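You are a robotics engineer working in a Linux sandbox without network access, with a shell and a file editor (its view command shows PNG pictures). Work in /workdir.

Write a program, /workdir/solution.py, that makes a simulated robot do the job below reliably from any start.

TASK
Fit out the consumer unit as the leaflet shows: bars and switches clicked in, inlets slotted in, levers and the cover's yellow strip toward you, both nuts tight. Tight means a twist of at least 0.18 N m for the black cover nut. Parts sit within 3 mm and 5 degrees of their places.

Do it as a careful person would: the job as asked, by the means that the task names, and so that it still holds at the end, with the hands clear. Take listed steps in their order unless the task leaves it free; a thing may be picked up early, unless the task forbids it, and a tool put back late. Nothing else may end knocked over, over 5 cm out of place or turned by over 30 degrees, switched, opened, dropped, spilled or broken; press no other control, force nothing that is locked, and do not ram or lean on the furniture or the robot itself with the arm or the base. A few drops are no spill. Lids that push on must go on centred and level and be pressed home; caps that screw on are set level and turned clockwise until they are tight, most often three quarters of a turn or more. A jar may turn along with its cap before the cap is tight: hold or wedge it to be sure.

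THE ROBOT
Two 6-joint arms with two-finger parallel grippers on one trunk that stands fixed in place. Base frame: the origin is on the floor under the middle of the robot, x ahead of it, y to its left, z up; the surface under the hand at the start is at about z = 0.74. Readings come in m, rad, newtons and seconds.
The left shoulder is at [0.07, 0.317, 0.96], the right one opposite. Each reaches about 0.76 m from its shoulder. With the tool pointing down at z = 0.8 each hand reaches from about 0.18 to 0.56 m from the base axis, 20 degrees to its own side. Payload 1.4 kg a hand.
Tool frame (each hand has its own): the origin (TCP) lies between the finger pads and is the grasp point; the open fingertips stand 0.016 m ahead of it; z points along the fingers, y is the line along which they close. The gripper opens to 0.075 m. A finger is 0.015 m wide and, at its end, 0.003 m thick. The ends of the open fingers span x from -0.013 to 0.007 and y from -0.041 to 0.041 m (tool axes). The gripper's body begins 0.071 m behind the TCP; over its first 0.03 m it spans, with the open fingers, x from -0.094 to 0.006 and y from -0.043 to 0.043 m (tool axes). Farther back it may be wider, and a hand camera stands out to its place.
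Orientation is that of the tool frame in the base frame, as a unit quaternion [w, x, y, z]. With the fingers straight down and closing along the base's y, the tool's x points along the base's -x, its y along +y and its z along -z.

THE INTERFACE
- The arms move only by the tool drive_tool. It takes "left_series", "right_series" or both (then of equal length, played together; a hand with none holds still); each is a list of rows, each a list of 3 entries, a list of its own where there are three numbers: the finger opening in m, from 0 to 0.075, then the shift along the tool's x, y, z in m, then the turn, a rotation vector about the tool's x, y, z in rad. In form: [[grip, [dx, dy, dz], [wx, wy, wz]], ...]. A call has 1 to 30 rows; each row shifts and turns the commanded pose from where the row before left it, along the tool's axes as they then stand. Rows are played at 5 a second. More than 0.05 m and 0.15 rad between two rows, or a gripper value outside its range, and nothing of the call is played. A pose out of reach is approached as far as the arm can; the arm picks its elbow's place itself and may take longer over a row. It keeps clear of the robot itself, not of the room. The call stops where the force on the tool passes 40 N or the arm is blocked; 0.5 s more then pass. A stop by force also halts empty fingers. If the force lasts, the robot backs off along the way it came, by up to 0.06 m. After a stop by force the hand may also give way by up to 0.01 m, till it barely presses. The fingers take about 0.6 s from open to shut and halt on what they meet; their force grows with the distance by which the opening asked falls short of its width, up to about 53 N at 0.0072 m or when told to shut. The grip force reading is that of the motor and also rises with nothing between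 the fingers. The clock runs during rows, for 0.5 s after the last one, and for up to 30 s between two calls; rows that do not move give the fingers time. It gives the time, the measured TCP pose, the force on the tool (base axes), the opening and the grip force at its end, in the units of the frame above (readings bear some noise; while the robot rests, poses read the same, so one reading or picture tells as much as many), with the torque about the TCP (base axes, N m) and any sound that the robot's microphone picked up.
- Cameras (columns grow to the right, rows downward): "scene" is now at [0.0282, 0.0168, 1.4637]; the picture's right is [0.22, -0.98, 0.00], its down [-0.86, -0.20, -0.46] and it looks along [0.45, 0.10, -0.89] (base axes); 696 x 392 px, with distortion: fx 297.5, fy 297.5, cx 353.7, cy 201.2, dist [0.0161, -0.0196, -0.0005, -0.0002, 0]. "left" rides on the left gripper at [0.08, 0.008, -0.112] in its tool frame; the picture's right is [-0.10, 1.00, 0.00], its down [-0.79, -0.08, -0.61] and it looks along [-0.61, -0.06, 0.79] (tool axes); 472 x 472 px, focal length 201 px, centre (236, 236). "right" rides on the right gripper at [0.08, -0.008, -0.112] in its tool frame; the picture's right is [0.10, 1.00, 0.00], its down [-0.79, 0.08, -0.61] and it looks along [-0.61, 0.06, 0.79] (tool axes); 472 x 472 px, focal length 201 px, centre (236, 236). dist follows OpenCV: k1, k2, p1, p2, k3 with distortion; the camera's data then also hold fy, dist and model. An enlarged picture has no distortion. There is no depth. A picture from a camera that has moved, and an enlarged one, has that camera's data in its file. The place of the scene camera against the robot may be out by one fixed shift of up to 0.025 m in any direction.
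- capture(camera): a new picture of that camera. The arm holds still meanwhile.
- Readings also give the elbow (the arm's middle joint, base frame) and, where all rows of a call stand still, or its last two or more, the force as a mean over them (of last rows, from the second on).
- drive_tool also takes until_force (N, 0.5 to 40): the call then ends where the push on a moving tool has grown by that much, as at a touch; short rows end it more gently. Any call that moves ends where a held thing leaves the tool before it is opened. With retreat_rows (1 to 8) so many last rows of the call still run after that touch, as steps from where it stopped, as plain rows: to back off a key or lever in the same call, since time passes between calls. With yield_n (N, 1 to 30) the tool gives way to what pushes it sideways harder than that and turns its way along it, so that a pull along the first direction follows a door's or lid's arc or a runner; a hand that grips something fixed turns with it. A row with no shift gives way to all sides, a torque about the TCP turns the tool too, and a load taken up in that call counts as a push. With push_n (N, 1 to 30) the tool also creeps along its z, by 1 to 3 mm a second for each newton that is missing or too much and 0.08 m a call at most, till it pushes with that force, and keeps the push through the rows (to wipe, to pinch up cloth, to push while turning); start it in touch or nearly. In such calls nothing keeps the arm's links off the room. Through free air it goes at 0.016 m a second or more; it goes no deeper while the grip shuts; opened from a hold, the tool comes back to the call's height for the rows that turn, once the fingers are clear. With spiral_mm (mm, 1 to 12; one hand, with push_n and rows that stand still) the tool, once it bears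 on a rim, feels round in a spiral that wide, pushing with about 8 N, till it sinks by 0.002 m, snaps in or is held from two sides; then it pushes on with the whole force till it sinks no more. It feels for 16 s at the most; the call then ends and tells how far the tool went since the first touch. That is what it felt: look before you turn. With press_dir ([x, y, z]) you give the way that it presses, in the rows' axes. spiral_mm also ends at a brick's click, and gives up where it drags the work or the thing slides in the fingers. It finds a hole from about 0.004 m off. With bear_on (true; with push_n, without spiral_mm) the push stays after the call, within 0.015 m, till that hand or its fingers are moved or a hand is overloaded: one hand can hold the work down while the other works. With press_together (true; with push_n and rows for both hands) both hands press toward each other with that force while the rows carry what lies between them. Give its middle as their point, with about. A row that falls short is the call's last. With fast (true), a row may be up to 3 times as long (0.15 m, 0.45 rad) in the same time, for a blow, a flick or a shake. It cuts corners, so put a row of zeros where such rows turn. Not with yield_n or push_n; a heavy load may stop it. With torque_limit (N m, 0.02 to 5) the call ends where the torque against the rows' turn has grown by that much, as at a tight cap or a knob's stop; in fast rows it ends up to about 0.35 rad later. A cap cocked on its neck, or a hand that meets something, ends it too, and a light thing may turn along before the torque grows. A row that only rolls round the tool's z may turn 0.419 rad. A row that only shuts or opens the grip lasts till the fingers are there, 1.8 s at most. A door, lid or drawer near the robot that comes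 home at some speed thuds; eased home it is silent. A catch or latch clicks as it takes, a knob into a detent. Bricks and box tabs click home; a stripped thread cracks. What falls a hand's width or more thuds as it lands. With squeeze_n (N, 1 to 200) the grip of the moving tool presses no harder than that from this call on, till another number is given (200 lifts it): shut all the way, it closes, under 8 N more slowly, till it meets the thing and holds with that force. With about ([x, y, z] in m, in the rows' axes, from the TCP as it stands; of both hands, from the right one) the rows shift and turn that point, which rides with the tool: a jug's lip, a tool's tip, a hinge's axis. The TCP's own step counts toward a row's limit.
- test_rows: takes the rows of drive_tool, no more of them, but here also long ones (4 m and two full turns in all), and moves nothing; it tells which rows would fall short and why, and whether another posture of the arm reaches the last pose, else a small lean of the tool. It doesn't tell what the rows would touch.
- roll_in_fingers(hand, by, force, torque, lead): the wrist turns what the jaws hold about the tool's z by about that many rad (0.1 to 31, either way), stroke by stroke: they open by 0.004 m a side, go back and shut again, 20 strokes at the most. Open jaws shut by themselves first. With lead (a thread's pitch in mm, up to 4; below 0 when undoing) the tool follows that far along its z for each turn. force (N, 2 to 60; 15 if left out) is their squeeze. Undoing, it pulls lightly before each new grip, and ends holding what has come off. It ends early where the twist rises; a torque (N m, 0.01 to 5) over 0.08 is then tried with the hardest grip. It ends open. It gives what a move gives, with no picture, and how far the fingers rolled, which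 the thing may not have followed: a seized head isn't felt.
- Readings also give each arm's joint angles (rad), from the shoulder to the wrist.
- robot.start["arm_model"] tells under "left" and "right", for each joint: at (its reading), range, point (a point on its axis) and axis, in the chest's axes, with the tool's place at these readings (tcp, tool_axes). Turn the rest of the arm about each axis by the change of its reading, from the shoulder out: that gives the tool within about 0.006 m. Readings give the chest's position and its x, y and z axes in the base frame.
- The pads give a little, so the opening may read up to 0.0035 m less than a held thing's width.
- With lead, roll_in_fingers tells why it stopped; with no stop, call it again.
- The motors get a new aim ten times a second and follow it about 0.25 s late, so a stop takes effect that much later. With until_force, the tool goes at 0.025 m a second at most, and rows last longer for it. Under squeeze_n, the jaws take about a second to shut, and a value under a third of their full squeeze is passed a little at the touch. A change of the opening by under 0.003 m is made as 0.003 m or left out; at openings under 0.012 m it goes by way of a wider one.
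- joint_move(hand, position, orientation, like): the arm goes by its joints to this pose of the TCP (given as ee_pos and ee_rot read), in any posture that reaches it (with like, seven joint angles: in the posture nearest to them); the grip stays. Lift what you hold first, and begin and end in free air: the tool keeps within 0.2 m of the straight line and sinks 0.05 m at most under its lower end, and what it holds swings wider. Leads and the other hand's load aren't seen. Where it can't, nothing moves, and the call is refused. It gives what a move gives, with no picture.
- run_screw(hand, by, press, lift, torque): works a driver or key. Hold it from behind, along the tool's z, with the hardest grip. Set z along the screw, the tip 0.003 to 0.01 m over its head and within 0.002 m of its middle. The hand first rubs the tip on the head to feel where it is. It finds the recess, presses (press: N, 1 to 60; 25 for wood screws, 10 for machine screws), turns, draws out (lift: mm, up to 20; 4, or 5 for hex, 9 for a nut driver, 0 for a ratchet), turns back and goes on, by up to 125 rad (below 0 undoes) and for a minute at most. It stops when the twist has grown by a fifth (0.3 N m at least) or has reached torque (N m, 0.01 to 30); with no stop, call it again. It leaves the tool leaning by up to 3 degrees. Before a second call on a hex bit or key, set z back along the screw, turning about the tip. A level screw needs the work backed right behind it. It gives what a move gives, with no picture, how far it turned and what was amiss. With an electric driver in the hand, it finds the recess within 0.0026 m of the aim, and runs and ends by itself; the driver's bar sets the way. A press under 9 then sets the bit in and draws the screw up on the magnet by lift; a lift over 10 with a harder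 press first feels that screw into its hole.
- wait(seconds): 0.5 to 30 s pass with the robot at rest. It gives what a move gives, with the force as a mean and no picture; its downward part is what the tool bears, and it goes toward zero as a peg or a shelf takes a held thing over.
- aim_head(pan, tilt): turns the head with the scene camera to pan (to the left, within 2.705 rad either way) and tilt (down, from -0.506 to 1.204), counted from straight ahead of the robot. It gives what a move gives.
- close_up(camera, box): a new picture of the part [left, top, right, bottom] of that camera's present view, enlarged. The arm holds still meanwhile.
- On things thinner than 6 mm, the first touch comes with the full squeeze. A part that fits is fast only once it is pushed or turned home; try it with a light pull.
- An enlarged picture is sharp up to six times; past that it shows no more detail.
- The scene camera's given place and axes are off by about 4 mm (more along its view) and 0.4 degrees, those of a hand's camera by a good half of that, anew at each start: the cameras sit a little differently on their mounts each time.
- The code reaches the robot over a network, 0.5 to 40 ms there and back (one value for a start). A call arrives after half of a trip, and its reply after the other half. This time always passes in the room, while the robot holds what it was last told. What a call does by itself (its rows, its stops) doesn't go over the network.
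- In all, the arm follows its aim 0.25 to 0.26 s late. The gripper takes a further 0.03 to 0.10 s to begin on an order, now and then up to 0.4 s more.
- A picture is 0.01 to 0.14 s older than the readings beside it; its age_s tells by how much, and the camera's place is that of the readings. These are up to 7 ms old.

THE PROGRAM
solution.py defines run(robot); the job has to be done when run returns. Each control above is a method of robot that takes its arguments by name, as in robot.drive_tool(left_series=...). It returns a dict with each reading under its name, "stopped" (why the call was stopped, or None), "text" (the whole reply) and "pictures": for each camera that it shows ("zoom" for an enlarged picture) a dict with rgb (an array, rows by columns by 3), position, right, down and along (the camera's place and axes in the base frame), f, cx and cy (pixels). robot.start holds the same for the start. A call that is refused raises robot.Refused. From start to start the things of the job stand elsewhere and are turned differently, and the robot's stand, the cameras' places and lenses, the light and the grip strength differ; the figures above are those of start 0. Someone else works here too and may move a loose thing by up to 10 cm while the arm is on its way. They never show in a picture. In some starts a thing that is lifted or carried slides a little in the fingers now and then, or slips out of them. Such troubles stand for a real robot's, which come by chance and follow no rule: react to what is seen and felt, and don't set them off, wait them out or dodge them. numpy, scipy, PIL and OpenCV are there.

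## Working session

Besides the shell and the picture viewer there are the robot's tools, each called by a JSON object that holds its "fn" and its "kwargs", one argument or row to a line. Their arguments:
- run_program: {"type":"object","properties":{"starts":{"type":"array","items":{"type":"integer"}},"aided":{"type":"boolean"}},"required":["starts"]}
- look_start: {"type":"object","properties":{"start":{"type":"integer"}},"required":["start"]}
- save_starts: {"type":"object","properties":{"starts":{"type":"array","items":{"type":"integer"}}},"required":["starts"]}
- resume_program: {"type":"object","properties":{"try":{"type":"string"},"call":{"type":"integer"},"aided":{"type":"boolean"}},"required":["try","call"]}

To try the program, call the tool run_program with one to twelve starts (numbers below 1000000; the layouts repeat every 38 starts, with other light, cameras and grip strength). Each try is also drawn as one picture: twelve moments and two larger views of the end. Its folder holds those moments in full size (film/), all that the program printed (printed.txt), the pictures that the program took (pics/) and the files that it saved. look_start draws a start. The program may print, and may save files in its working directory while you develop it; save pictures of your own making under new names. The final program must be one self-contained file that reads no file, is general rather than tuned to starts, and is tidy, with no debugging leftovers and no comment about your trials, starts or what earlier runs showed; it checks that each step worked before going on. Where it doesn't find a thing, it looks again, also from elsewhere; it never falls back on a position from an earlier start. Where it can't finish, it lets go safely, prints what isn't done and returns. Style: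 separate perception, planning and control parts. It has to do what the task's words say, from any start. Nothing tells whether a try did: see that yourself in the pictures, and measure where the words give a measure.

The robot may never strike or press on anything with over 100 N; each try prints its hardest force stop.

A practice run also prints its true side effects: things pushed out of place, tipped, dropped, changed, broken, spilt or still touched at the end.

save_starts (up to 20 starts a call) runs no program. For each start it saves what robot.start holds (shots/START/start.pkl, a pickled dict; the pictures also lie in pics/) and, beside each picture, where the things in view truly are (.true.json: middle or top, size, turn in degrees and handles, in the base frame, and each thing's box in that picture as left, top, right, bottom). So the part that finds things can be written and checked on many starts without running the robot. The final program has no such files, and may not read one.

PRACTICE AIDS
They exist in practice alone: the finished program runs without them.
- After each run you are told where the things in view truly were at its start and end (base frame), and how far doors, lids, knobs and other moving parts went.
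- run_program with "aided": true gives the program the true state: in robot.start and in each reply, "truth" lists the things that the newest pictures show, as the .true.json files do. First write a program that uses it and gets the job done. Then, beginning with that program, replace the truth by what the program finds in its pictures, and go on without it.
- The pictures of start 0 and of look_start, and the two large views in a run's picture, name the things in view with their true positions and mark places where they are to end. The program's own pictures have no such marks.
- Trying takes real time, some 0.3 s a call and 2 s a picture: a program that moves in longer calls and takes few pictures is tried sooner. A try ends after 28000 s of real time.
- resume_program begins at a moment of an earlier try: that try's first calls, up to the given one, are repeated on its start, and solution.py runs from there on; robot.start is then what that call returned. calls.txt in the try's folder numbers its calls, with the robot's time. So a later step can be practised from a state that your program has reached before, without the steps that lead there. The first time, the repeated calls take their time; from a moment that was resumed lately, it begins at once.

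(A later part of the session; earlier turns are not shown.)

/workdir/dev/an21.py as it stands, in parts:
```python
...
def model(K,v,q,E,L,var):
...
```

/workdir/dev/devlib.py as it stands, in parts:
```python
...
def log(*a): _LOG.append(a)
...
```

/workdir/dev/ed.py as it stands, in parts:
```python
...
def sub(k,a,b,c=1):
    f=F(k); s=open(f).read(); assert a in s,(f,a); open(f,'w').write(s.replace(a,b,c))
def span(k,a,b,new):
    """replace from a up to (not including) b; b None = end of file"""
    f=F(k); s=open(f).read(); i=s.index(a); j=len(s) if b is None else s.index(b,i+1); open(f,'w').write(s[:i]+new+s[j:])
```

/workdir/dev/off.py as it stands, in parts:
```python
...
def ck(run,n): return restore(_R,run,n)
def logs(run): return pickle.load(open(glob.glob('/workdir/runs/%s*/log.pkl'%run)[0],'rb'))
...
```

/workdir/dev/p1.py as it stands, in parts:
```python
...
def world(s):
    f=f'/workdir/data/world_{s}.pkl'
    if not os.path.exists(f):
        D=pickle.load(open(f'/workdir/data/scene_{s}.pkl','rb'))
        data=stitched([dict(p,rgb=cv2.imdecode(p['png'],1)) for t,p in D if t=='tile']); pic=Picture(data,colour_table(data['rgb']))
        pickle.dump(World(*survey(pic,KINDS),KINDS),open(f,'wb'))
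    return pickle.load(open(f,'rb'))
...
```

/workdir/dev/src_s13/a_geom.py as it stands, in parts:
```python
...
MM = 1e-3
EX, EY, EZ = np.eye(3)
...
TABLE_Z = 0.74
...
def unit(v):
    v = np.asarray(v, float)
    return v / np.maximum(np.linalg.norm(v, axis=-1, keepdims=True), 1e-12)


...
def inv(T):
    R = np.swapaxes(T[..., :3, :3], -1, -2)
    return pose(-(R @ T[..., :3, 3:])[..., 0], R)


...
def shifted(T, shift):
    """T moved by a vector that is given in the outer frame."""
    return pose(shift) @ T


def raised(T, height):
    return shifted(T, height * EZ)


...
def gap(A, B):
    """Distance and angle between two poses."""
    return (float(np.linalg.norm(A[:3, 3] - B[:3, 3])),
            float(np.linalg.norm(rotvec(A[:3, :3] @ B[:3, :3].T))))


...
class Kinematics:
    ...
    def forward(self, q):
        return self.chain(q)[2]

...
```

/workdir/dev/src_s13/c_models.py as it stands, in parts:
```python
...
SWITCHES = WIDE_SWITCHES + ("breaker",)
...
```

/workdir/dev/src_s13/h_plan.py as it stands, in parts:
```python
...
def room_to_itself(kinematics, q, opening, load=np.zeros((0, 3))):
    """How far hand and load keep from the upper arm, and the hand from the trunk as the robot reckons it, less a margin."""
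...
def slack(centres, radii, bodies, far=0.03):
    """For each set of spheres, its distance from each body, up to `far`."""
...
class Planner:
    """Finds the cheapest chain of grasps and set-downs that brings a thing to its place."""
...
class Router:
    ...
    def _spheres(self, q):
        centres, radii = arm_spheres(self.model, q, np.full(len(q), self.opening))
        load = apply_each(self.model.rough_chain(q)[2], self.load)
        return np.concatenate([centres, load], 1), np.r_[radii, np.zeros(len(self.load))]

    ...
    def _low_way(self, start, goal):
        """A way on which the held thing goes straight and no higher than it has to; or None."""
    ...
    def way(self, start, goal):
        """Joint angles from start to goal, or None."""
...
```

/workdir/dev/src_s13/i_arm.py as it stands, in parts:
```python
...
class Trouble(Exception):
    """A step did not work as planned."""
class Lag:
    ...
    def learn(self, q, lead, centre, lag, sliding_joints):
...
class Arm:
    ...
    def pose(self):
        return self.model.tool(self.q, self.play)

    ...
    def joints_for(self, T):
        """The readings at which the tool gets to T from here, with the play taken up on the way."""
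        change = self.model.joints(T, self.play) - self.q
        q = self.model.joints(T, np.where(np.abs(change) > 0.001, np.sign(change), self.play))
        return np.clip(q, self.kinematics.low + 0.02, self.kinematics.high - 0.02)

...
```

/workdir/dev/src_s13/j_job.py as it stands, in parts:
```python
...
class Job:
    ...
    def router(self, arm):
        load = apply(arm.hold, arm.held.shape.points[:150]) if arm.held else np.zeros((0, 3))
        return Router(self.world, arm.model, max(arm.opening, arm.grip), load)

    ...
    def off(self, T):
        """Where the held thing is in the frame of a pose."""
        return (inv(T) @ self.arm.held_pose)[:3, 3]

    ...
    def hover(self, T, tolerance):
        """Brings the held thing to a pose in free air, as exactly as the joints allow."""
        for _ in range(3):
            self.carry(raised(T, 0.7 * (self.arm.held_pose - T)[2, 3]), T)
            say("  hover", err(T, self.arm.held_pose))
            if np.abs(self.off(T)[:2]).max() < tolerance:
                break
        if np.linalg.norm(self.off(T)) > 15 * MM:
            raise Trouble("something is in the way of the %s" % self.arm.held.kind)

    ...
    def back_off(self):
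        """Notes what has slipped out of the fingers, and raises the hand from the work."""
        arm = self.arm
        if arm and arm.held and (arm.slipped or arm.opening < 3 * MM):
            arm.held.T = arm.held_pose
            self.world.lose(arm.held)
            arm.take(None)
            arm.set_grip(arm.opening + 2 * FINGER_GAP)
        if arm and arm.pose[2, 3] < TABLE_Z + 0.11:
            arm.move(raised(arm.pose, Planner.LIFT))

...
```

```bash
cd /workdir/dev; cat src/i_arm.py
```

```text
# ======================================================================================
# Control: one arm
# ======================================================================================


class Trouble(Exception):
    """A step did not work as planned."""


class Lag:
    """Learns how far the command has to lead each joint.

    A Kalman filter holds six values each for: a plain offset, friction, friction that grows with
    the load, and sag under the load; its last value is the weight of the held thing.
    """
    SPREAD = np.r_[[0.002] * 6, [0.003] * 6, [0.03] * 6, [0.03] * 6, 0]
    JITTER = np.diag([0.55 * MM] * 3 + [0.002] * 3)  # of the tool's command

    def __init__(self, kinematics):
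        self.kinematics = kinematics
        self.values = np.r_[[0] * 6, 0.006, 0.007, 0.007, 0.009, 0.009, 0.007, [0.05] * 6, [0] * 7]
        self.covariance = np.diag(self.SPREAD ** 2)

    def _terms(self, q, lead, centre):
        load = self.kinematics.weight_torques(q) / self.kinematics.STIFFNESS
        return np.column_stack([np.eye(6), np.diag(lead), np.diag(lead * np.abs(load)), np.diag(load),
                                self.kinematics.give(q, centre)[:, 2]])

    def predict(self, q, lead, centre):
        return self._terms(q, lead, centre) @ self.values

    def learn(self, q, lead, centre, lag, sliding_joints):
        H = self._terms(q, lead, centre)[sliding_joints]
        jitter = np.linalg.solve(self.kinematics.jacobian(q), self.JITTER)[sliding_joints]
        spread = H @ self.covariance @ H.T + jitter @ jitter.T + 0.0015 ** 2 * np.eye(len(H))
        surprise = lag[sliding_joints] - H @ self.values
        gain = np.linalg.solve(spread, H @ self.covariance).T / max(1, surprise @ np.linalg.solve(spread, surprise) / 25)
        self.values += gain @ surprise
        self.covariance += np.diag(0.003 * self.SPREAD ** 2) - gain @ H @ self.covariance

    def restart(self, which, value, spread):
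        """Sets some of the values anew."""
        self.values[which], self.covariance[which], self.covariance[:, which] = value, 0, 0
        self.covariance[which, which] = spread ** 2


class Arm:
    """Drives one arm to true poses in spite of its friction, and keeps track of what it holds."""
    ROW_SHIFT, ROW_TURN = 0.04, 0.13
    CLEAR_VIEW = (88, 0, 384, 296)  # the part of the hand camera's view above the gripper's body

    def __init__(self, robot, hand):
        self.robot, self.hand, start = robot, hand, robot.start
        self.kinematics = Kinematics(hand, start["arm_model"][hand], np.array(start["chest position"]))
        self.model, self.lag = ArmModel(self.kinematics), Lag(self.kinematics)
        self.q, self.play = self.kinematics.from_reading(start[hand + "_joint angles"]), np.zeros(6)
        self.snaps, self.pops, self.slipped = 0, 0, False
        self.note(start)
        self.mount = inv(self.read_pose) @ camera_pose(start["pictures"][hand])
        self.command, self.sent, self.grip = self.q, self.read_pose, OPEN
        self.colours, self.adrift = None, True
        self.held, self.hold = None, np.eye(4)

    def note(self, reply):
        q = self.kinematics.from_reading(reply[self.hand + "_joint angles"])
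        self.model.moved(q - self.q)
        self.q, self.reply = q, reply
        heard = str(reply.get("heard"))
        self.snaps += heard.count("snap") + heard.count("click")
        self.pops += heard.count("pop")
        self.opening = reply[self.hand + "_gripper_width"]
        self.force = np.array(reply[self.hand + "_wrist_force"])
        rotation = Rotation.from_quat(np.roll(reply[self.hand + "_ee_rot"], -1))
        self.read_pose = pose(reply[self.hand + "_ee_pos"], rotation.as_matrix())

    @property
    def pose(self):
        return self.model.tool(self.q, self.play)

    @property
    def held_pose(self):
        return self.pose @ self.hold

    def take(self, body):
        """Notes that the hand now holds this body, or nothing."""
        self.held, self.hold = body, inv(self.pose) @ body.T if body else np.eye(4)
        self.slipped = False
        weight = WEIGHTS[body.kind] if body else 0
        self.lag.restart([-1], weight, 0.3 * weight)

    def jump(self, q):
        """Goes to these joint angles by the robot's own way; only for free air."""
        T = self.kinematics.forward(q)
        quaternion = np.roll(Rotation.from_matrix(T[:3, :3]).as_quat(), 1)
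        self.play = np.clip(self.play + (q - self.q) / ArmModel.HALF_PLAY, -1, 1)
        self.note(self.robot.joint_move(hand=self.hand, position=T[:3, 3].tolist(), orientation=quaternion.tolist()))
        self.command, self.sent, self.adrift = np.array(q), T, False
        self.lag.restart(range(6), 0, 0.001)

    def lose_command(self):
        """Notes that the robot has set its command by itself, near the pose that it reads."""
        self.command, self.sent, self.adrift = self.q, self.kinematics.forward(self.q), True
        self.lag.restart(range(6), 0, 0.015)

    def send(self, commands, **options):
        """Plays commanded joint angles as rows of the tool; rows count to four decimals."""
        rows = []
        for T in self.kinematics.forward(commands):
            count = int(max(np.divide(gap(self.sent, T), (0.049, 0.148)))) + 1
            for part in between(self.sent, T, np.arange(1, count + 1) / count):
                step = inv(self.sent) @ part
                twist = np.r_[step[:3, 3], rotvec(step)].round(4)
                twist *= np.abs(twist).max() > 1.5e-4
                self.sent = self.sent @ pose(twist[:3], rot(twist[3:]))
                rows.append([float(self.grip), twist[:3].tolist(), twist[3:].tolist()])
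        self.command = commands[-1]
        for first in range(0, len(rows), 30):
            self.note(self.robot.drive_tool(**{self.hand + "_series": rows[first:first + 30]}, **options))
            if self.reply["stopped"] or "out of reach" in self.reply["text"] and len(commands) > 1:
                self.lose_command()
                self.slipped |= "left the tool" in self.reply["text"]
                raise Trouble("the %s arm fell short: %s" % (self.hand, self.reply["stopped"] or "out of reach"))

    def follow(self, way, speed=1.0, touching=False, **options):
        """Brings the joints' readings along a way, easing in and out and leading them by their friction."""
        way = np.vstack([self.q, way])
        poses = self.kinematics.forward(way)
        lengths = [max(np.divide(gap(a, b), (self.ROW_SHIFT, self.ROW_TURN))) for a, b in zip(poses, poses[1:])]
        along = np.cumsum([0] + lengths)
        count = int(along[-1] / speed + min(4, along[-1])) + 3
        pace = np.minimum(np.minimum((np.arange(count) + 0.5) / 3, ((count - np.arange(count)) / 6) ** 2), 1)
        stops = along[-1] * np.cumsum(np.r_[0, pace]) / pace.sum()
        rows = np.column_stack([np.interp(stops, along, joint) for joint in way.T])
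        if not touching and self.kinematics.bend(rows[-1]) < 0.8:
            rows = self._with_run_up(rows)
        centre = apply(self.hold, self.held.shape.middle) if self.held else PAD
        middle, full = (self.lag.predict(self.q, np.full(6, lead), centre) for lead in (0, 1))
        lead, commands = np.clip((self.command - self.q - middle) / (full - middle), -0.5, 0.5), []
        for before, after in zip(rows, rows[1:]):
            lead = np.clip(lead + (after - before) / 0.0015, -1, 1)
            self.play = np.clip(self.play + (after - before) / ArmModel.HALF_PLAY, -1, 1)
            commands.append(after + self.lag.predict(after, lead, centre))
        self.send(commands, **options)
        moved = ((self.q - rows[[0, -4]]) * lead).max(0) > 0.006
        self.play = np.clip(self.play - (rows[-1] - self.q) / ArmModel.HALF_PLAY * ~moved, -1, 1)
        log("follow", self.hand, rows[0], rows[-1], self.q, self.command, lead, len(commands), touching, self.held and self.held.kind, self.lag.values.copy())
        if not touching:
            self.lag.learn(self.q, lead, centre, self.command - self.q, moved & (np.abs(lead) == 1))

    def _with_run_up(self, rows):
        """Lets a nearly straight arm end by stretching; else its friction would take a side by chance."""
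        bend = self.kinematics.bend(rows[-1])
        fold = (np.sqrt(bend ** 2 + 0.035) - bend) * Kinematics.FOLD
        rows = np.vstack([rows, rows[-1], rows[-1]])
        rows[-5:] += np.outer((0.6, 1, 0.5, 0.15, 0), fold)
        return rows

    def joints_for(self, T):
        """The readings at which the tool gets to T from here, with the play taken up on the way."""
        change = self.model.joints(T, self.play) - self.q
        q = self.model.joints(T, np.where(np.abs(change) > 0.001, np.sign(change), self.play))
        return np.clip(q, self.kinematics.low + 0.02, self.kinematics.high - 0.02)

    def move(self, *poses, speed=0.3, **options):
        """Brings the tool through these poses in straight lines."""
        way = []
        for A, B in zip((self.pose,) + poses, poses):
            count = int(max(np.divide(gap(A, B), (0.015, 0.2)))) + 1
            way += [self.joints_for(step) for step in between(A, B, np.arange(1, count + 1) / count)]
        self.follow(way, speed, **options)

    def twist(self, poses, torque):
        """Turns a gripped thing through these poses; tells whether it has stopped the hand or thrown it off."""
        try:
            self.move(*poses, speed=1.1, touching=True, torque_limit=torque)
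        except Trouble:
            if not any(word in str(self.reply["stopped"]) for word in ("torque", "left the tool")):
                raise
            return True
        return False

    def push(self, force, point=PAD):
        """Adds a force at a point of the tool to what the tool bears on."""
        self.send(np.linspace(self.command, self.command + self.kinematics.give(self.q, point) @ force, 3)[1:])

    def set_grip(self, opening, **options):
        self.grip = min(opening, OPEN)
        for _ in range(2):
            with contextlib.suppress(Trouble):
                return self.send([self.command], **options)

    def fingers(self):
        T = self.pose
        return [Body("finger " + name, T @ pose(side * self.opening / 2 * EY)) for name, side in zip("-+", SIDES)]

    def picture(self, wide=False):
        if wide:
            data = self.robot.capture(camera=self.hand)["pictures"][self.hand]
            data = dict(data, rgb=data["rgb"][:self.CLEAR_VIEW[3]])
        else:
            data = self.robot.close_up(camera=self.hand, box=list(self.CLEAR_VIEW))["pictures"]["zoom"]
        if self.colours is None:
            self.colours = colour_table(data["rgb"])
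        return Picture(data, self.colours, self.pose @ self.mount)

    def find_own_fingers(self):
        """Corrects where the camera sits on the gripper."""
        picture = self.picture(wide=True)
        fit = Fit([picture], self.fingers(), [Freedom([picture], picture.T[:3, 3], 3 * MM)], (), (12, 6, 3, 3), 400)
        say("mount", self.hand, ((inv(self.pose) @ picture.T - self.mount)[:3, 3] / MM), fit.support())
        if fit.support()[0] > 0.5:
            self.mount = inv(self.pose) @ picture.T

    def look(self, world, target=None, wide=False):
        """Measures the tool, what it holds and a loose target; gives the picture's fit."""
        picture, start = self.picture(wide), self.pose
        seen = [body for body in world.bodies if body.kind != "leaflet"
                and np.linalg.norm(body.middle - start[:3, 3]) < body.shape.radius + (0.5 if wide else 0.3)
                and picture.holds(picture.project(apply(body.T, body.shape.points))).sum() > 30] or [world.unit]
        rest = [body for body in world.others(None) if body not in seen]
        held, before = [self.held] * bool(self.held), [body.T for body in seen]
        sure_marks = len(seen) > 1 or seen[0].fixed or world.missed_in_vain(seen[0])  # a lone thing may have been moved
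        for attempt in range(3 if sure_marks else 1):
            root = self.model.doubt(self.q, self.play, attempt)
            picture.T, fingers = start @ self.mount, self.fingers()
            own = Freedom([picture] + fingers + held, start[:3, 3], basis=root)
            freedoms = [own] + [sliding(body, 2 * MM, min(2 * DEG, 2 * MM / body.shape.radius))
                                for body in seen if not body.fixed]
            for body in held:
                body.T = start @ self.hold
                freedoms.append(gripped(body, start, picture))
            if np.linalg.norm(root[:3]) > 4 * MM:
                align_roughly(picture, own, world, fingers + held)
            fit = Fit([picture], seen + held, freedoms, fingers + rest, (12, 6, 3))
            share, count = fit.support(*seen)
            fit.picture, fit.good, fit.bad = picture, share > 0.5, share <= 0.5 and count > 150 and sure_marks
            for body, T in zip(seen, before):
                body.T = body.T if body is target and fit.good else T
            if fit.good:
                log("look", self.hand, self.q, self.play, start, picture.T @ inv(self.mount), root, np.linalg.inv(fit.information)[:6, :6], self.held and self.held.kind, self.force)
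                self.model.learn(self.q, self.play, picture.T @ inv(self.mount), np.linalg.inv(fit.information)[:6, :6], attempt)
            if fit.good or count < 40:
                break
        if self.held:
            self._follow_held(fit, fingers + seen)
        show(self, fit, start, attempt)
        if not fit.good:
            picture.T = start @ self.mount
        return fit

    def choose_hold(self, holds):
        """Finds out in which of these ways the held thing lies in the fingers."""
        picture, tool = self.picture(), self.pose
        refit(picture, self.held, self.fingers(), tool @ holds, lambda: gripped(self.held, tool, picture))
        self.hold = inv(tool) @ self.held.T

    def _follow_held(self, fit, others):
        """Notes how the held thing now lies in the fingers; it is searched for if it seems to have slid."""
        body, tool = self.held, fit.picture.T @ inv(self.mount)
        hold, support = inv(tool) @ body.T, fit.support(body)[0]
        slid = np.linalg.norm(apply(hold @ inv(self.hold), PAD) - PAD) > 2.5 * MM
        if support > 0.45:
            self.hold = hold
        if slid or support < 0.6:
            better = refit_held(fit.picture, body, others, tool)
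            say("  refit", support, better, slid, err(self.hold, inv(tool) @ body.T))
            if better > max(0.55, support + (0.03 if slid else 0.15)):
                self.hold = inv(tool) @ body.T


class Head:
    """The scene camera, aimed at the table once and for all."""

    def __init__(self, robot, pan):
        self.robot, self.colours = robot, None
        robot.aim_head(pan=pan, tilt=1.05)
        whole = Picture(robot.capture(camera="scene")["pictures"]["scene"], None)
        self.T, self.width = whole.T, whole.size[0]
        self.band = np.clip(whole.project([(0.9, 0, TABLE_Z + 0.07), (0.125, 0, TABLE_Z)])[:, 1], 0, whole.size[1])

    def picture(self, across=4, down=3):
        """The table, put together from so many enlarged parts."""
        rows = np.linspace(*self.band, down + 1).astype(int).tolist()
        columns = np.linspace(0, self.width, across + 1).astype(int).tolist()
        data = stitched([self.robot.close_up(camera="scene", box=[left, top, right, bottom])["pictures"]["zoom"]
                         for top, bottom in zip(rows, rows[1:]) for left, right in zip(columns, columns[1:])])
        if self.colours is None:
            self.colours = colour_table(data["rgb"])
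        return Picture(data, self.colours, self.T)
```

```bash
cd /workdir/dev; grep -n "class Router" -A 110 src/h_plan.py; cat ed.py; cat exp9.py
```

```text
435:class Router:
436-    """Finds a way through free air for one arm and what it holds."""
437-    MARGIN = 0.025
438-    ALL_OVER = (-1.1, -0.3, -0.9, -0.3, -0.9, -1.9), (1.1, 1.1, 1, 1.45, 0.9, 1.9)  # bounds of postures to look from
439-    STRETCHED = (-0.6, 0.6, -1.13, 0.3, -0.5, -1.9), (0.6, 1.3, -0.6, 1.45, 0.5, 1.9)
440-
441-    def __init__(self, world, model, opening, load):
442-        self.bodies, self.model, self.opening = world.others(None), model, opening
443-        self.load = load  # points on the held thing, in the tool's frame
444-        self.low, self.high = model.kinematics.low + 0.04, model.kinematics.high - 0.04
445-        self.low[1:3] = -0.6, -1.22
446-
447-    def _spheres(self, q):
448-        centres, radii = arm_spheres(self.model, q, np.full(len(q), self.opening))
449-        load = apply_each(self.model.rough_chain(q)[2], self.load)
450-        return np.concatenate([centres, load], 1), np.r_[radii, np.zeros(len(self.load))]
451-
452-    def _lifted(self, q, height):
453-        """A posture above this one with nothing lower than the height, leaning outward if need be."""
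454-        centres, radii = self._spheres(q[None])
455-        rise = max(TABLE_Z + height - (centres[0, :, 2] - radii).min(), 0)
456-        T = shifted(self.model.rough_chain(q)[2], rise * EZ)
457-        out = np.array([np.cos(q[0]), np.sin(q[0]), 0])
458-        options = [shifted(turned(T, lean * np.cross(out, EZ)), -0.04 * lean * out) for lean in np.arange(0, 1, 0.04)]
459-        joints, room = self.model.rough_joints(np.array(options))
460-        return np.clip(joints[np.minimum(room, 0.06).argmax()], self.low, self.high)
461-
462-    def _judge(self, corners):
463-        """The way through these corners, rounded off, and by how much it lacks room."""
464-        way = np.vstack([np.linspace(a, b, 3 + int(np.abs(b - a) @ (14, 14, 12, 7, 6, 4)), endpoint=False)
465-                         for a, b in zip(corners, corners[1:])] + [corners[-1]])
466-        way[1:-1] = (way[:-2] + 4 * way[1:-1] + way[2:]) / 6
467-        centres, radii = self._spheres(way)
468-        room = np.minimum(slack(centres, radii, self.bodies, self.MARGIN).min(1), (centres[..., 2] - radii).min(1) - TABLE_Z)
469-        own = room_to_itself(self.model.kinematics, way, np.full(len(way), self.opening), self.load)
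470-        need = self.MARGIN
471-        for end in (0, -1):
472-            away = np.linalg.norm(centres - centres[end], axis=2).min(1)
473-            need = np.minimum(need, room[end] - 3 * MM + 0.3 * np.maximum(away - 0.03, 0))
474-        return way, np.maximum(need - room, 0).sum() + np.maximum(min(own[0], own[-1], 0) - own, 0).sum()
475-
476-    def _low_way(self, start, goal):
477-        """A way on which the held thing goes straight and no higher than it has to; or None."""
478-        T = self.model.rough_chain(np.linspace(start, goal, 9))[2]
479-        T[:, :3, 3] = np.linspace(T[0, :3, 3], T[-1, :3, 3], 9)
480-        for rise in np.arange(0, 0.061, 0.015):
481-            q, room = self.model.rough_joints(raised(T, rise))
482-            way, lack = self._judge(np.vstack([start, q, goal]))
483-            if lack < 2 * MM and room.min() > 0.05 and np.abs(np.diff(q, axis=0)).max() < 0.8:
484-                return way
485-        return None
486-
487-    def way(self, start, goal):
488-        """Joint angles from start to goal, or None."""
489-        if len(self.load) and (way := self._low_way(start, goal)) is not None:
490-            return way
491-        best, least = None, np.inf
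492-        for count in range(250):
493-            if count < 3:
494-                corners = np.array([start] + [self._lifted(q, 0.115 + 0.04 * count) for q in (start, goal)] + [goal])
495-                corners = np.insert(corners, 2, corners[1:3].mean(0), 0)
496-            else:
497-                corners = best.copy()
498-                k = RANDOM.integers(1, 4)
499-                corners[k] = np.clip(corners[k] + RANDOM.normal(0, RANDOM.choice((0.05, 0.15, 0.4)), 6), self.low, self.high)
500-            way, lack = self._judge(corners)
501-            if lack < 2 * MM:
502-                return way
503-            if lack < least:
504-                best, least = corners, lack
505-        return None
506-
507-    def viewpoints(self, mount, points, bounds, count=240):
508-        """Random postures, high enough for an arm that is badly known, and how well each shows each point."""
509-        q = RANDOM.uniform(*bounds, (25 * count, 6))
510-        T = self.model.rough_chain(q)[2]
511-        q = q[(T[:, 2, 2] < -0.6) & (np.abs(T[:, 2, 3] - 0.93) < 0.05)][:count]
512-        centres, radii = self._spheres(q)
513-        q = q[((centres[..., 2] - radii).min(1) > TABLE_Z + 0.125) & (slack(centres, radii, self.bodies, 0.07).min(1) > 0.06)]
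514-        cameras = self.model.rough_chain(q)[2] @ mount
515-        x, y, z = np.moveaxis((points - cameras[:, None, :3, 3]) @ cameras[:, :3, :3], 2, 0)
516-        off_centre = np.maximum(np.abs(x / z) / 0.8, np.abs(y / z + 0.45) / 0.55)
517-        return q, np.maximum(1 - off_centre, 0) * (z > 0) * (z < 0.42)
import glob
def F(k): return glob.glob('/workdir/dev/src/%s_*.py'%k)[0]
def sub(k,a,b,c=1):
    f=F(k); s=open(f).read(); assert a in s,(f,a); open(f,'w').write(s.replace(a,b,c))
def span(k,a,b,new):
    """replace from a up to (not including) b; b None = end of file"""
    f=F(k); s=open(f).read(); i=s.index(a); j=len(s) if b is None else s.index(b,i+1); open(f,'w').write(s[:i]+new+s[j:])

_run=run
def run(robot):
  try: _run(Spy(robot))
  except Exception: say(traceback.format_exc())
  import resource; say('mem',resource.getrusage(0).ru_maxrss//1000,'cpu',time.process_time())
  finish()
```

```bash
cd /workdir/dev; cat off.py; cat devlib.py | head -80; ls ../runs | tail -20
```

```text
# offline: load all sources + restore checkpoints
import os,sys,glob
os.environ['OMP_NUM_THREADS']=os.environ['OPENBLAS_NUM_THREADS']='1'
os.makedirs('/tmp/off',exist_ok=True); os.chdir('/tmp/off')
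exec(compile(''.join(open(f).read() for f in sorted(glob.glob('/workdir/dev/src/*.py'))+['/workdir/dev/devlib.py']),'/workdir/solution.py','exec'))
class _R: start={}; Refused=Exception
def ck(run,n): return restore(_R,run,n)
def logs(run): return pickle.load(open(glob.glob('/workdir/runs/%s*/log.pkl'%run)[0],'rb'))
_F=sys.stdout
import json
def pics(run):
    """call number -> picture data"""
    d=glob.glob('/workdir/runs/%s*'%run)[0]
    calls=[int(l.split()[0]) for l in open(d+'/calls.txt') if 'close_up' in l]
    files=sorted(glob.glob(d+'/pics/*_zoom.json'),key=lambda f:int(f.split('/')[-1].split('_')[0]))
    return dict(zip(calls[len(calls)-len(files):],files))
def data(f): return dict(json.load(open(f)),rgb=np.ascontiguousarray(cv2.imread(f[:-4]+'png')[:,:,::-1]))
def scene(run,job,after):
    P=pics(run); n=next(n for n in P if n>=after and all(n+k in P for k in range(12)) and n+12 not in P)
    return Picture(stitched([data(P[n+k]) for k in range(12)]),job.head.colours,job.head.T)

import time, pickle, os, traceback
cv2.setNumThreads(1); np.seterr(invalid="ignore")
np.set_printoptions(precision=1,suppress=True,linewidth=200,floatmode='fixed')
_LOG=[]; _F=open('log.txt','w'); _T0=time.time(); _N=[0]
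os.makedirs('v',exist_ok=True)
def log(*a): _LOG.append(a)
def say(*a):
    print('%4.0f'%(time.time()-_T0),*[('%.2f'%x if isinstance(x,(float,np.floating)) else '(%.2f,%d)'%x if isinstance(x,tuple) and len(x)==2 and isinstance(x[1],int) else x) for x in a],file=_F,flush=True)
def keep(pic,outline=None):
    _N[0]+=1; s=2 if pic.rgb.shape[1]<800 else 1
    im=cv2.resize(np.ascontiguousarray(pic.rgb[:,:,::-1]),None,fx=s,fy=s,interpolation=cv2.INTER_CUBIC)
    if outline is not None and len(outline.pixels):
        off,cl=outline.search(3)
        for (u,v),o,c in zip(outline.pixels,off,cl):
            cv2.circle(im,(int(((u+.5)*s-.5)*16),int(((v+.5)*s-.5)*16)),18,(0,255,0) if abs(o)<1.2 and c>0.3 else ((0,255,255) if c>0.3 else (0,0,255)),-1,cv2.LINE_AA,4)
    cv2.imwrite('v/%03d.jpg'%_N[0],im,[1,80]); return '#%d'%_N[0]
def show(arm,fit,start,rough):
    T=arm.pose
    say('  look',keep(fit.picture,fit.outlines[0]),arm.hand[0],fit.support(),'R'*int(rough),'corr',(T[:3,3]-start[:3,3])/MM,'%.1f'%(gap(T,start)[1]/DEG),*(['held',fit.support(arm.held)] if arm.held else []))
def finish(): pickle.dump(_LOG,open('log.pkl','wb'))
class Spy:
    STD=('stops so far','clock','left_','right_','chest','head pan','left joints allow','right joints allow')
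    def __init__(s,r): s.r=r; s.start=r.start; s.Refused=r.Refused; s.n=0
    def __getattr__(s,name):
        def call(**k):
            s.n+=1; rep=getattr(s.r,name)(**k)
            if name not in ('capture','close_up','test_rows') or 'heard' in rep['text']:
                odd=[l for l in rep['text'].split('\n') if not l.startswith(s.STD)]
                if odd: say('   !!',s.n,name,' | '.join(odd)[:600],[k for k in rep if not k.startswith(s.STD+('text','stopped','pictures'))])
            return rep
        return call
def err(A,B): D=inv(A)@B; return np.r_[D[:3,3]/MM,rotvec(D)/DEG]
import gzip
class _P(pickle.Pickler):
    def persistent_id(s,o):
        if isinstance(o,Spy): return 'robot'
        if isinstance(o,type) and globals().get(o.__name__) is o: return o.__name__
def checkpoint(job,tag,*extra):
    os.makedirs('ck',exist_ok=True)
    with gzip.open('ck/%d.pkl'%job.robot.n,'wb',1) as f: _P(f).dump((job,)+extra)
    say('  CK',job.robot.n,tag)
    import ctypes; ctypes.CDLL('libc.so.6').malloc_trim(0)
def restore(robot,run,n):
    import glob
    spy=Spy(robot); spy.n=n
    class U(pickle.Unpickler):
        def persistent_load(s,i): return spy if i=='robot' else globals()[i]
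    return U(gzip.open(glob.glob('/workdir/runs/%s*/ck/%d.pkl'%(run,n))[0])).load()
_TR=collections.Counter()
def count_trouble(step):
    _TR[id(step)]+=1
    if _TR[id(step)]>=4: raise KeyError('too many troubles')
047_start103
047_start104
047_start105
047_start106
048_start102
048_start105
049_start102
049_start105
049_start110
049_start81
049_start86
049_start90
050_start107
050_start108
050_start109
050_start111
050_start119
050_start124
050_start143
050_start148
```

```bash
cd /workdir/dev; cat > an30.py <<'E'
exec(open('/workdir/dev/off.py').read())
rows=[]
for d in sorted(glob.glob('/workdir/runs/04[3-9]*')+glob.glob('/workdir/runs/05*')):
    if not os.path.exists(d+'/log.pkl'): continue
    run=d.split('/')[-1]
    cks=sorted(int(f.split('/')[-1][:-4]) for f in glob.glob(d+'/ck/*.pkl'))
    try: job=ck(run,cks[0])[0]
    except Exception as e: continue
    for k,l in enumerate(logs(run)):
        if l[0]=='follow' and not l[8]:
            K=job.arms[l[1]].kinematics
            e=(K.forward(l[4])-K.forward(l[3]))[:3,3]/MM
            L=np.linalg.norm((K.forward(l[2])-K.forward(l[3]))[:3,3])/MM
            rows.append((np.linalg.norm(e),run,k,l[9],L,e,K.forward(l[3])[:3,3]/MM))
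rows.sort(key=lambda r:-r[0])
print(len(rows),np.percentile([r[0] for r in rows],[50,90,99,99.9]))
for r in rows[:40]: print('%.1f'%r[0],*r[1:4],'%.0f'%r[4],*r[5:])
E
python3 an30.py
```

```text
12248 [ 1.4  3.0  6.2 12.8]
72.7 050_start124 420 breaker 74 [-46.5  14.9  53.9] [ 484.7 -135.9  828.3]
72.1 050_start124 421 breaker 72 [-45.9  14.3  53.8] [ 484.3 -135.0  828.5]
71.7 050_start124 422 breaker 71 [-45.1  13.9  54.1] [ 483.3 -132.9  828.7]
63.6 050_start124 418 breaker 64 [-47.7  19.2  37.4] [ 485.4 -138.1  845.8]
48.6 050_start124 416 breaker 191 [-43.0  18.5  13.0] [ 481.5 -137.7  872.4]
21.4 044_start71 156 None 59 [ -5.7  -3.1 -20.4] [624.6   8.0 844.0]
17.9 045_start110 447 None 61 [ -4.4   3.0 -17.1] [474.0   5.1 871.4]
16.1 049_start81 529 None 79 [ 5.3 -3.8 14.7] [490.7  24.4 837.6]
15.7 049_start81 533 None 736 [14.2 -6.2  1.8] [499.2  27.8 901.5]
13.1 050_start148 5 None 440 [ -1.2  -2.2 -12.9] [426.3 260.5 951.7]
13.1 049_start105 403 breaker 15 [ -1.1  -0.8 -13.0] [ 476.3 -239.5  831.5]
13.0 043_start66 15 None 467 [ 0.9 -0.8 12.9] [ 374.0 -256.5  934.5]
12.9 048_start105 369 None 58 [ -1.7   1.9 -12.6] [687.0 252.1 908.4]
12.7 044_start77 493 breaker 13 [-1.1 -4.2 11.9] [ 456.9 -200.3  825.1]
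12.6 044_start77 492 breaker 13 [-1.1 -4.0 11.9] [ 456.9 -200.3  825.2]
12.4 044_start77 491 breaker 22 [-1.3 -4.9 11.4] [ 457.0 -200.5  825.2]
11.4 044_start72 15 None 616 [ 0.2  0.4 11.4] [455.1 -73.6 890.1]
11.3 044_start79 213 None 11 [ 4.4  0.8 10.3] [638.8 372.1 769.1]
11.0 045_start86 182 inlet 13 [-5.0 -1.0 -9.8] [573.7 -51.8 813.9]
10.9 044_start79 215 None 11 [ 4.1  0.2 10.1] [639.1 372.7 768.9]
10.7 045_start86 198 None 58 [-4.2 -1.8 -9.6] [574.9 -55.2 834.2]
10.4 049_start110 233 inlet 3 [-4.2  2.3 -9.2] [564.0   8.2 818.3]
10.1 049_start110 35 None 10 [-0.8 -0.3 10.0] [292.3 141.6 753.7]
10.0 044_start80 538 None 60 [-0.7  1.3 -9.9] [686.0 140.9 879.6]
9.9 044_start79 211 None 61 [2.7 1.6 9.3] [639.8 371.1 770.0]
9.8 049_start110 254 inlet 6 [-3.2  1.5 -9.1] [566.2   6.9 818.5]
9.7 043_start64 231 main switch 309 [2.3 3.1 8.9] [334.7 134.2 868.5]
9.7 044_start71 15 None 337 [3.2 0.7 9.1] [568.3 -26.4 907.8]
9.6 043_start67 351 None 2 [ 2.1 -1.2  9.2] [716.1 278.2 802.1]
9.5 049_start110 33 None 10 [-0.2  0.7  9.5] [292.3 141.5 754.2]
9.5 045_start86 170 inlet 12 [-5.2 -2.3 -7.6] [590.8 -63.9 818.5]
9.4 049_start110 31 None 61 [0.2 0.2 9.4] [292.2 141.8 754.8]
9.4 050_start148 21 None 562 [ 1.3  0.4 -9.3] [ 439.8 -142.3  904.2]
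9.3 050_start108 197 None 64 [ 2.9 -0.9  8.8] [743.0 194.4 779.5]
9.3 049_start105 410 breaker 17 [-3.9 -3.5 -7.7] [ 476.1 -239.5  831.3]
9.0 044_start72 199 inlet 1 [-4.2  1.7 -7.8] [541.9 122.2 816.6]
9.0 044_start79 135 None 59 [-1.0  2.2 -8.6] [604.6  67.0 843.7]
8.9 045_start93 15 None 351 [-0.4  0.7  8.9] [ 428.6 -124.3  922.5]
8.9 044_start79 5 None 442 [ 0.2 -1.8 -8.7] [426.6 260.7 951.7]
8.9 049_start86 261 None 844 [-0.6 -4.6 -7.6] [316.4 226.9 836.1]
```

```bash
cd /workdir/dev; cat > an31.py <<'E'
exec(open('/workdir/dev/off.py').read())
import sys
out=[]
for run in sys.argv[1:]:
    d=glob.glob('/workdir/runs/%s*'%run)[0]
    for l in open(d+'/log.txt'):
        if 'CK' in l and 'hover' in l:
            n=int(l.split()[2])
            job,step,move=ck(run,n)
            arm=job.arm
            aside = job.world.unit.T[:3, 0] * 3.5 * MM * (arm.held.kind in SWITCHES)
            a=arm.joints_for(raised(move.pick,Planner.LIFT)); b=arm.joints_for(shifted(move.target @ inv(arm.hold), 2 * aside + Planner.LIFT * EZ))
            R=job.router(arm); t=time.time()
            low=R._low_way(a,b) is not None
            w=R.way(a,b)
            z=None if w is None else arm.kinematics.forward(w)[:,2,3]
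            out.append((run,step.name,low,w is not None,time.time()-t,0 if w is None else (z.max()-max(z[0],z[-1]))/MM))
print(len(out),'low',sum(o[2] for o in out),'found',sum(o[3] for o in out),'time',np.mean([o[4] for o in out]),max(o[4] for o in out),'rise',np.percentile([o[5] for o in out],[10,50,90,100]))
for o in out:
    if not o[2]: print(o[:4],'%.1f %.0f'%o[4:])
E
python3 an31.py 050_start107 050_start124 050_start148 049_start102 049_start105 050_start111 | tail -40
```

```text
116 low 104 found 116 time 0.06647440482830179 0.17088103294372559 rise [  0.0  14.8  45.7 453.6]
('050_start107', 'inlet (part 5)', False, True) 0.2 73
('050_start107', 'inlet (part 7)', False, True) 0.2 68
('050_start107', 'main switch (part 8)', False, True) 0.1 47
('050_start107', 'breaker (part 10)', False, True) 0.1 52
('050_start107', 'breaker (part 11)', False, True) 0.1 45
('050_start107', 'cover (part 17)', False, True) 0.1 109
('050_start124', 'breaker (part 10)', False, True) 0.1 51
('050_start124', 'cover (part 17)', False, True) 0.1 454
('050_start148', 'cover (part 17)', False, True) 0.1 33
('050_start111', 'breaker (part 11)', False, True) 0.1 55
('050_start111', 'leakage switch (part 13)', False, True) 0.1 50
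('050_start111', 'breaker (part 14)', False, True) 0.1 46
```

```bash
cd /workdir/dev; cat > _e.py <<'E'
from ed import *
span('h','    def _judge(self, corners):','    def _low_way','''    def _lack(self, centres, radii, need):
        """By how much moving spheres lack room; near the ends they need no more than they have there."""
        room = np.minimum(slack(centres, radii, self.bodies, need).min(1), (centres[..., 2] - radii).min(1) - TABLE_Z)
        for end in (0, -1):
            away = np.linalg.norm(centres - centres[end], axis=2).min(1)
            need = np.minimum(need, room[end] - 3 * MM + 0.3 * np.maximum(away - 0.03, 0))
        return np.maximum(need - room, 0).sum()

    def _judge(self, corners):
        """The way through these corners, rounded off, and by how much it lacks room."""
        way = np.vstack([np.linspace(a, b, 3 + int(np.abs(b - a) @ (14, 14, 12, 7, 6, 4)), endpoint=False)
                         for a, b in zip(corners, corners[1:])] + [corners[-1]])
        way[1:-1] = (way[:-2] + 4 * way[1:-1] + way[2:]) / 6
        centres, radii = self._spheres(way)
        own = room_to_itself(self.model.kinematics, way, np.full(len(way), self.opening), self.load)
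        lack = self._lack(centres, radii, self.MARGIN) + np.maximum(min(own[0], own[-1], 0) - own, 0).sum()
        if len(self.load):
            lack += self._lack(centres[:, radii == 0] - self.SLIDE * EZ, radii[radii == 0], self.MARGIN - self.SLIDE)
        return way, lack

''')
sub('h','''    MARGIN = 0.025
    ALL_OVER''','''    MARGIN = 0.025
    SLIDE = 0.012  # how far a held thing may slide down in the fingers
    ALL_OVER''')
E
python3 _e.py; python3 an31.py 050_start107 050_start124 050_start148 049_start102 049_start105 050_start111 | tail -40; grep -n "def slack" -A 22 src/h_plan.py
```

```text
116 low 100 found 116 time 0.11035252850631187 0.2672913074493408 rise [  0.0  29.8  47.2 453.6]
('050_start107', 'inlet (part 5)', False, True) 0.3 73
('050_start107', 'inlet (part 7)', False, True) 0.2 68
('050_start107', 'main switch (part 8)', False, True) 0.1 47
('050_start107', 'breaker (part 10)', False, True) 0.2 52
('050_start107', 'breaker (part 11)', False, True) 0.2 45
('050_start107', 'leakage switch (part 13)', False, True) 0.2 47
('050_start107', 'breaker (part 14)', False, True) 0.1 48
('050_start107', 'breaker (part 15)', False, True) 0.2 52
('050_start107', 'breaker (part 16)', False, True) 0.2 50
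('050_start107', 'cover (part 17)', False, True) 0.1 109
('050_start124', 'breaker (part 10)', False, True) 0.2 51
('050_start124', 'cover (part 17)', False, True) 0.1 454
('050_start148', 'cover (part 17)', False, True) 0.1 33
('050_start111', 'breaker (part 11)', False, True) 0.2 55
('050_start111', 'leakage switch (part 13)', False, True) 0.2 50
('050_start111', 'breaker (part 14)', False, True) 0.2 46
128:def slack(centres, radii, bodies, far=0.03):
129-    """For each set of spheres, its distance from each body, up to `far`."""
130-    result = np.full((len(centres), len(bodies)), far)
131-    points, radii = centres.reshape(-1, 3), np.broadcast_to(radii, centres.shape[:2]).ravel()
132-    (x, y, z), reach = np.ascontiguousarray(points.T), radii + far
133-    for k, body in enumerate(bodies):
134-        middle, half = body.middle, np.abs(body.T[:3, :3]) @ (body.shape.high - body.shape.middle)
135-        close = np.flatnonzero(np.abs(y - middle[1]) < half[1] + reach)
136-        close = close[(np.abs(x[close] - middle[0]) < half[0] + reach[close]) & (z[close] < middle[2] + half[2] + reach[close])]
137-        if len(close):
138-            distance = body.shape.distance(apply(inv(body.T), points[close]), reach[close]) - radii[close]
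139-            np.minimum.at(result[:, k], close // centres.shape[1], distance)
140-    return result
141-
142-
143-def same_poses(kind, T):
144-    """The poses in which a thing looks and fits as in this one."""
145-    count = 24 if kind == "nut" else 2 if kind in BARS + ("inlet",) else 1
146-    return list(T @ pose(rotation=rot(np.arange(count)[:, None] * 2 * np.pi / count * EZ)))
147-
148-
149-def skewed(tools, angle):
150-    """Tool poses turned about the upright through their pads."""
```

```bash
cd /workdir/dev; cat > _e.py <<'E'
from ed import *
sub('i','''        if not touching:
            self.lag.learn(''','''        if not touching:
            if gap(self.kinematics.forward(self.q), poses[-1])[0] > 0.03:
                raise Trouble("something holds the %s arm back" % self.hand)
            self.lag.learn(''')
sub('j','''            if np.abs(self.off(T)[:2]).max() < tolerance:
                break
        if np.linalg.norm(self.off(T)) > 15 * MM:
''','''            if np.abs(self.off(T)[:2]).max() < tolerance:
                break
        if np.linalg.norm(self.off(T)) > 15 * MM:
''')
sub('j','''arm.pose[2, 3] < TABLE_Z + 0.11:''','''arm.pose[2, 3] < TABLE_Z + (0.15 if arm.held else 0.11):''')
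E
python3 _e.py; grep -n "inlet (part" ../runs/050_start148/log.txt; 
```

```text
145: 337 inlet (part 4) call 213 inlet [257.9 241.5 758.0] left 1.13 final tilt 10 14.80 skew 0 lean 0
167: 388 inlet (part 5) call 240 inlet [542.7 218.5 758.0] left 1.80 final tilt 15 14.80 skew 0 lean 0
185: 421 inlet (part 6) call 262 inlet [533.6 -96.2 758.0] right 2.42 set down tilt 25 14.80 skew 0 lean 0
196: 451 inlet (part 6) call 283 inlet [279.2 -42.0 758.0] left 1.29 final tilt 25 14.80 skew 0 lean 0
239: 571 inlet (part 6) call 356 inlet [280.5 -46.1 758.0] left 1.89 final tilt 25 14.80 skew 0 lean 0
256: 604 inlet (part 7) call 378 inlet [596.3   7.9 758.0] left 2.67 final tilt 35 14.80 skew 0 lean 0
```

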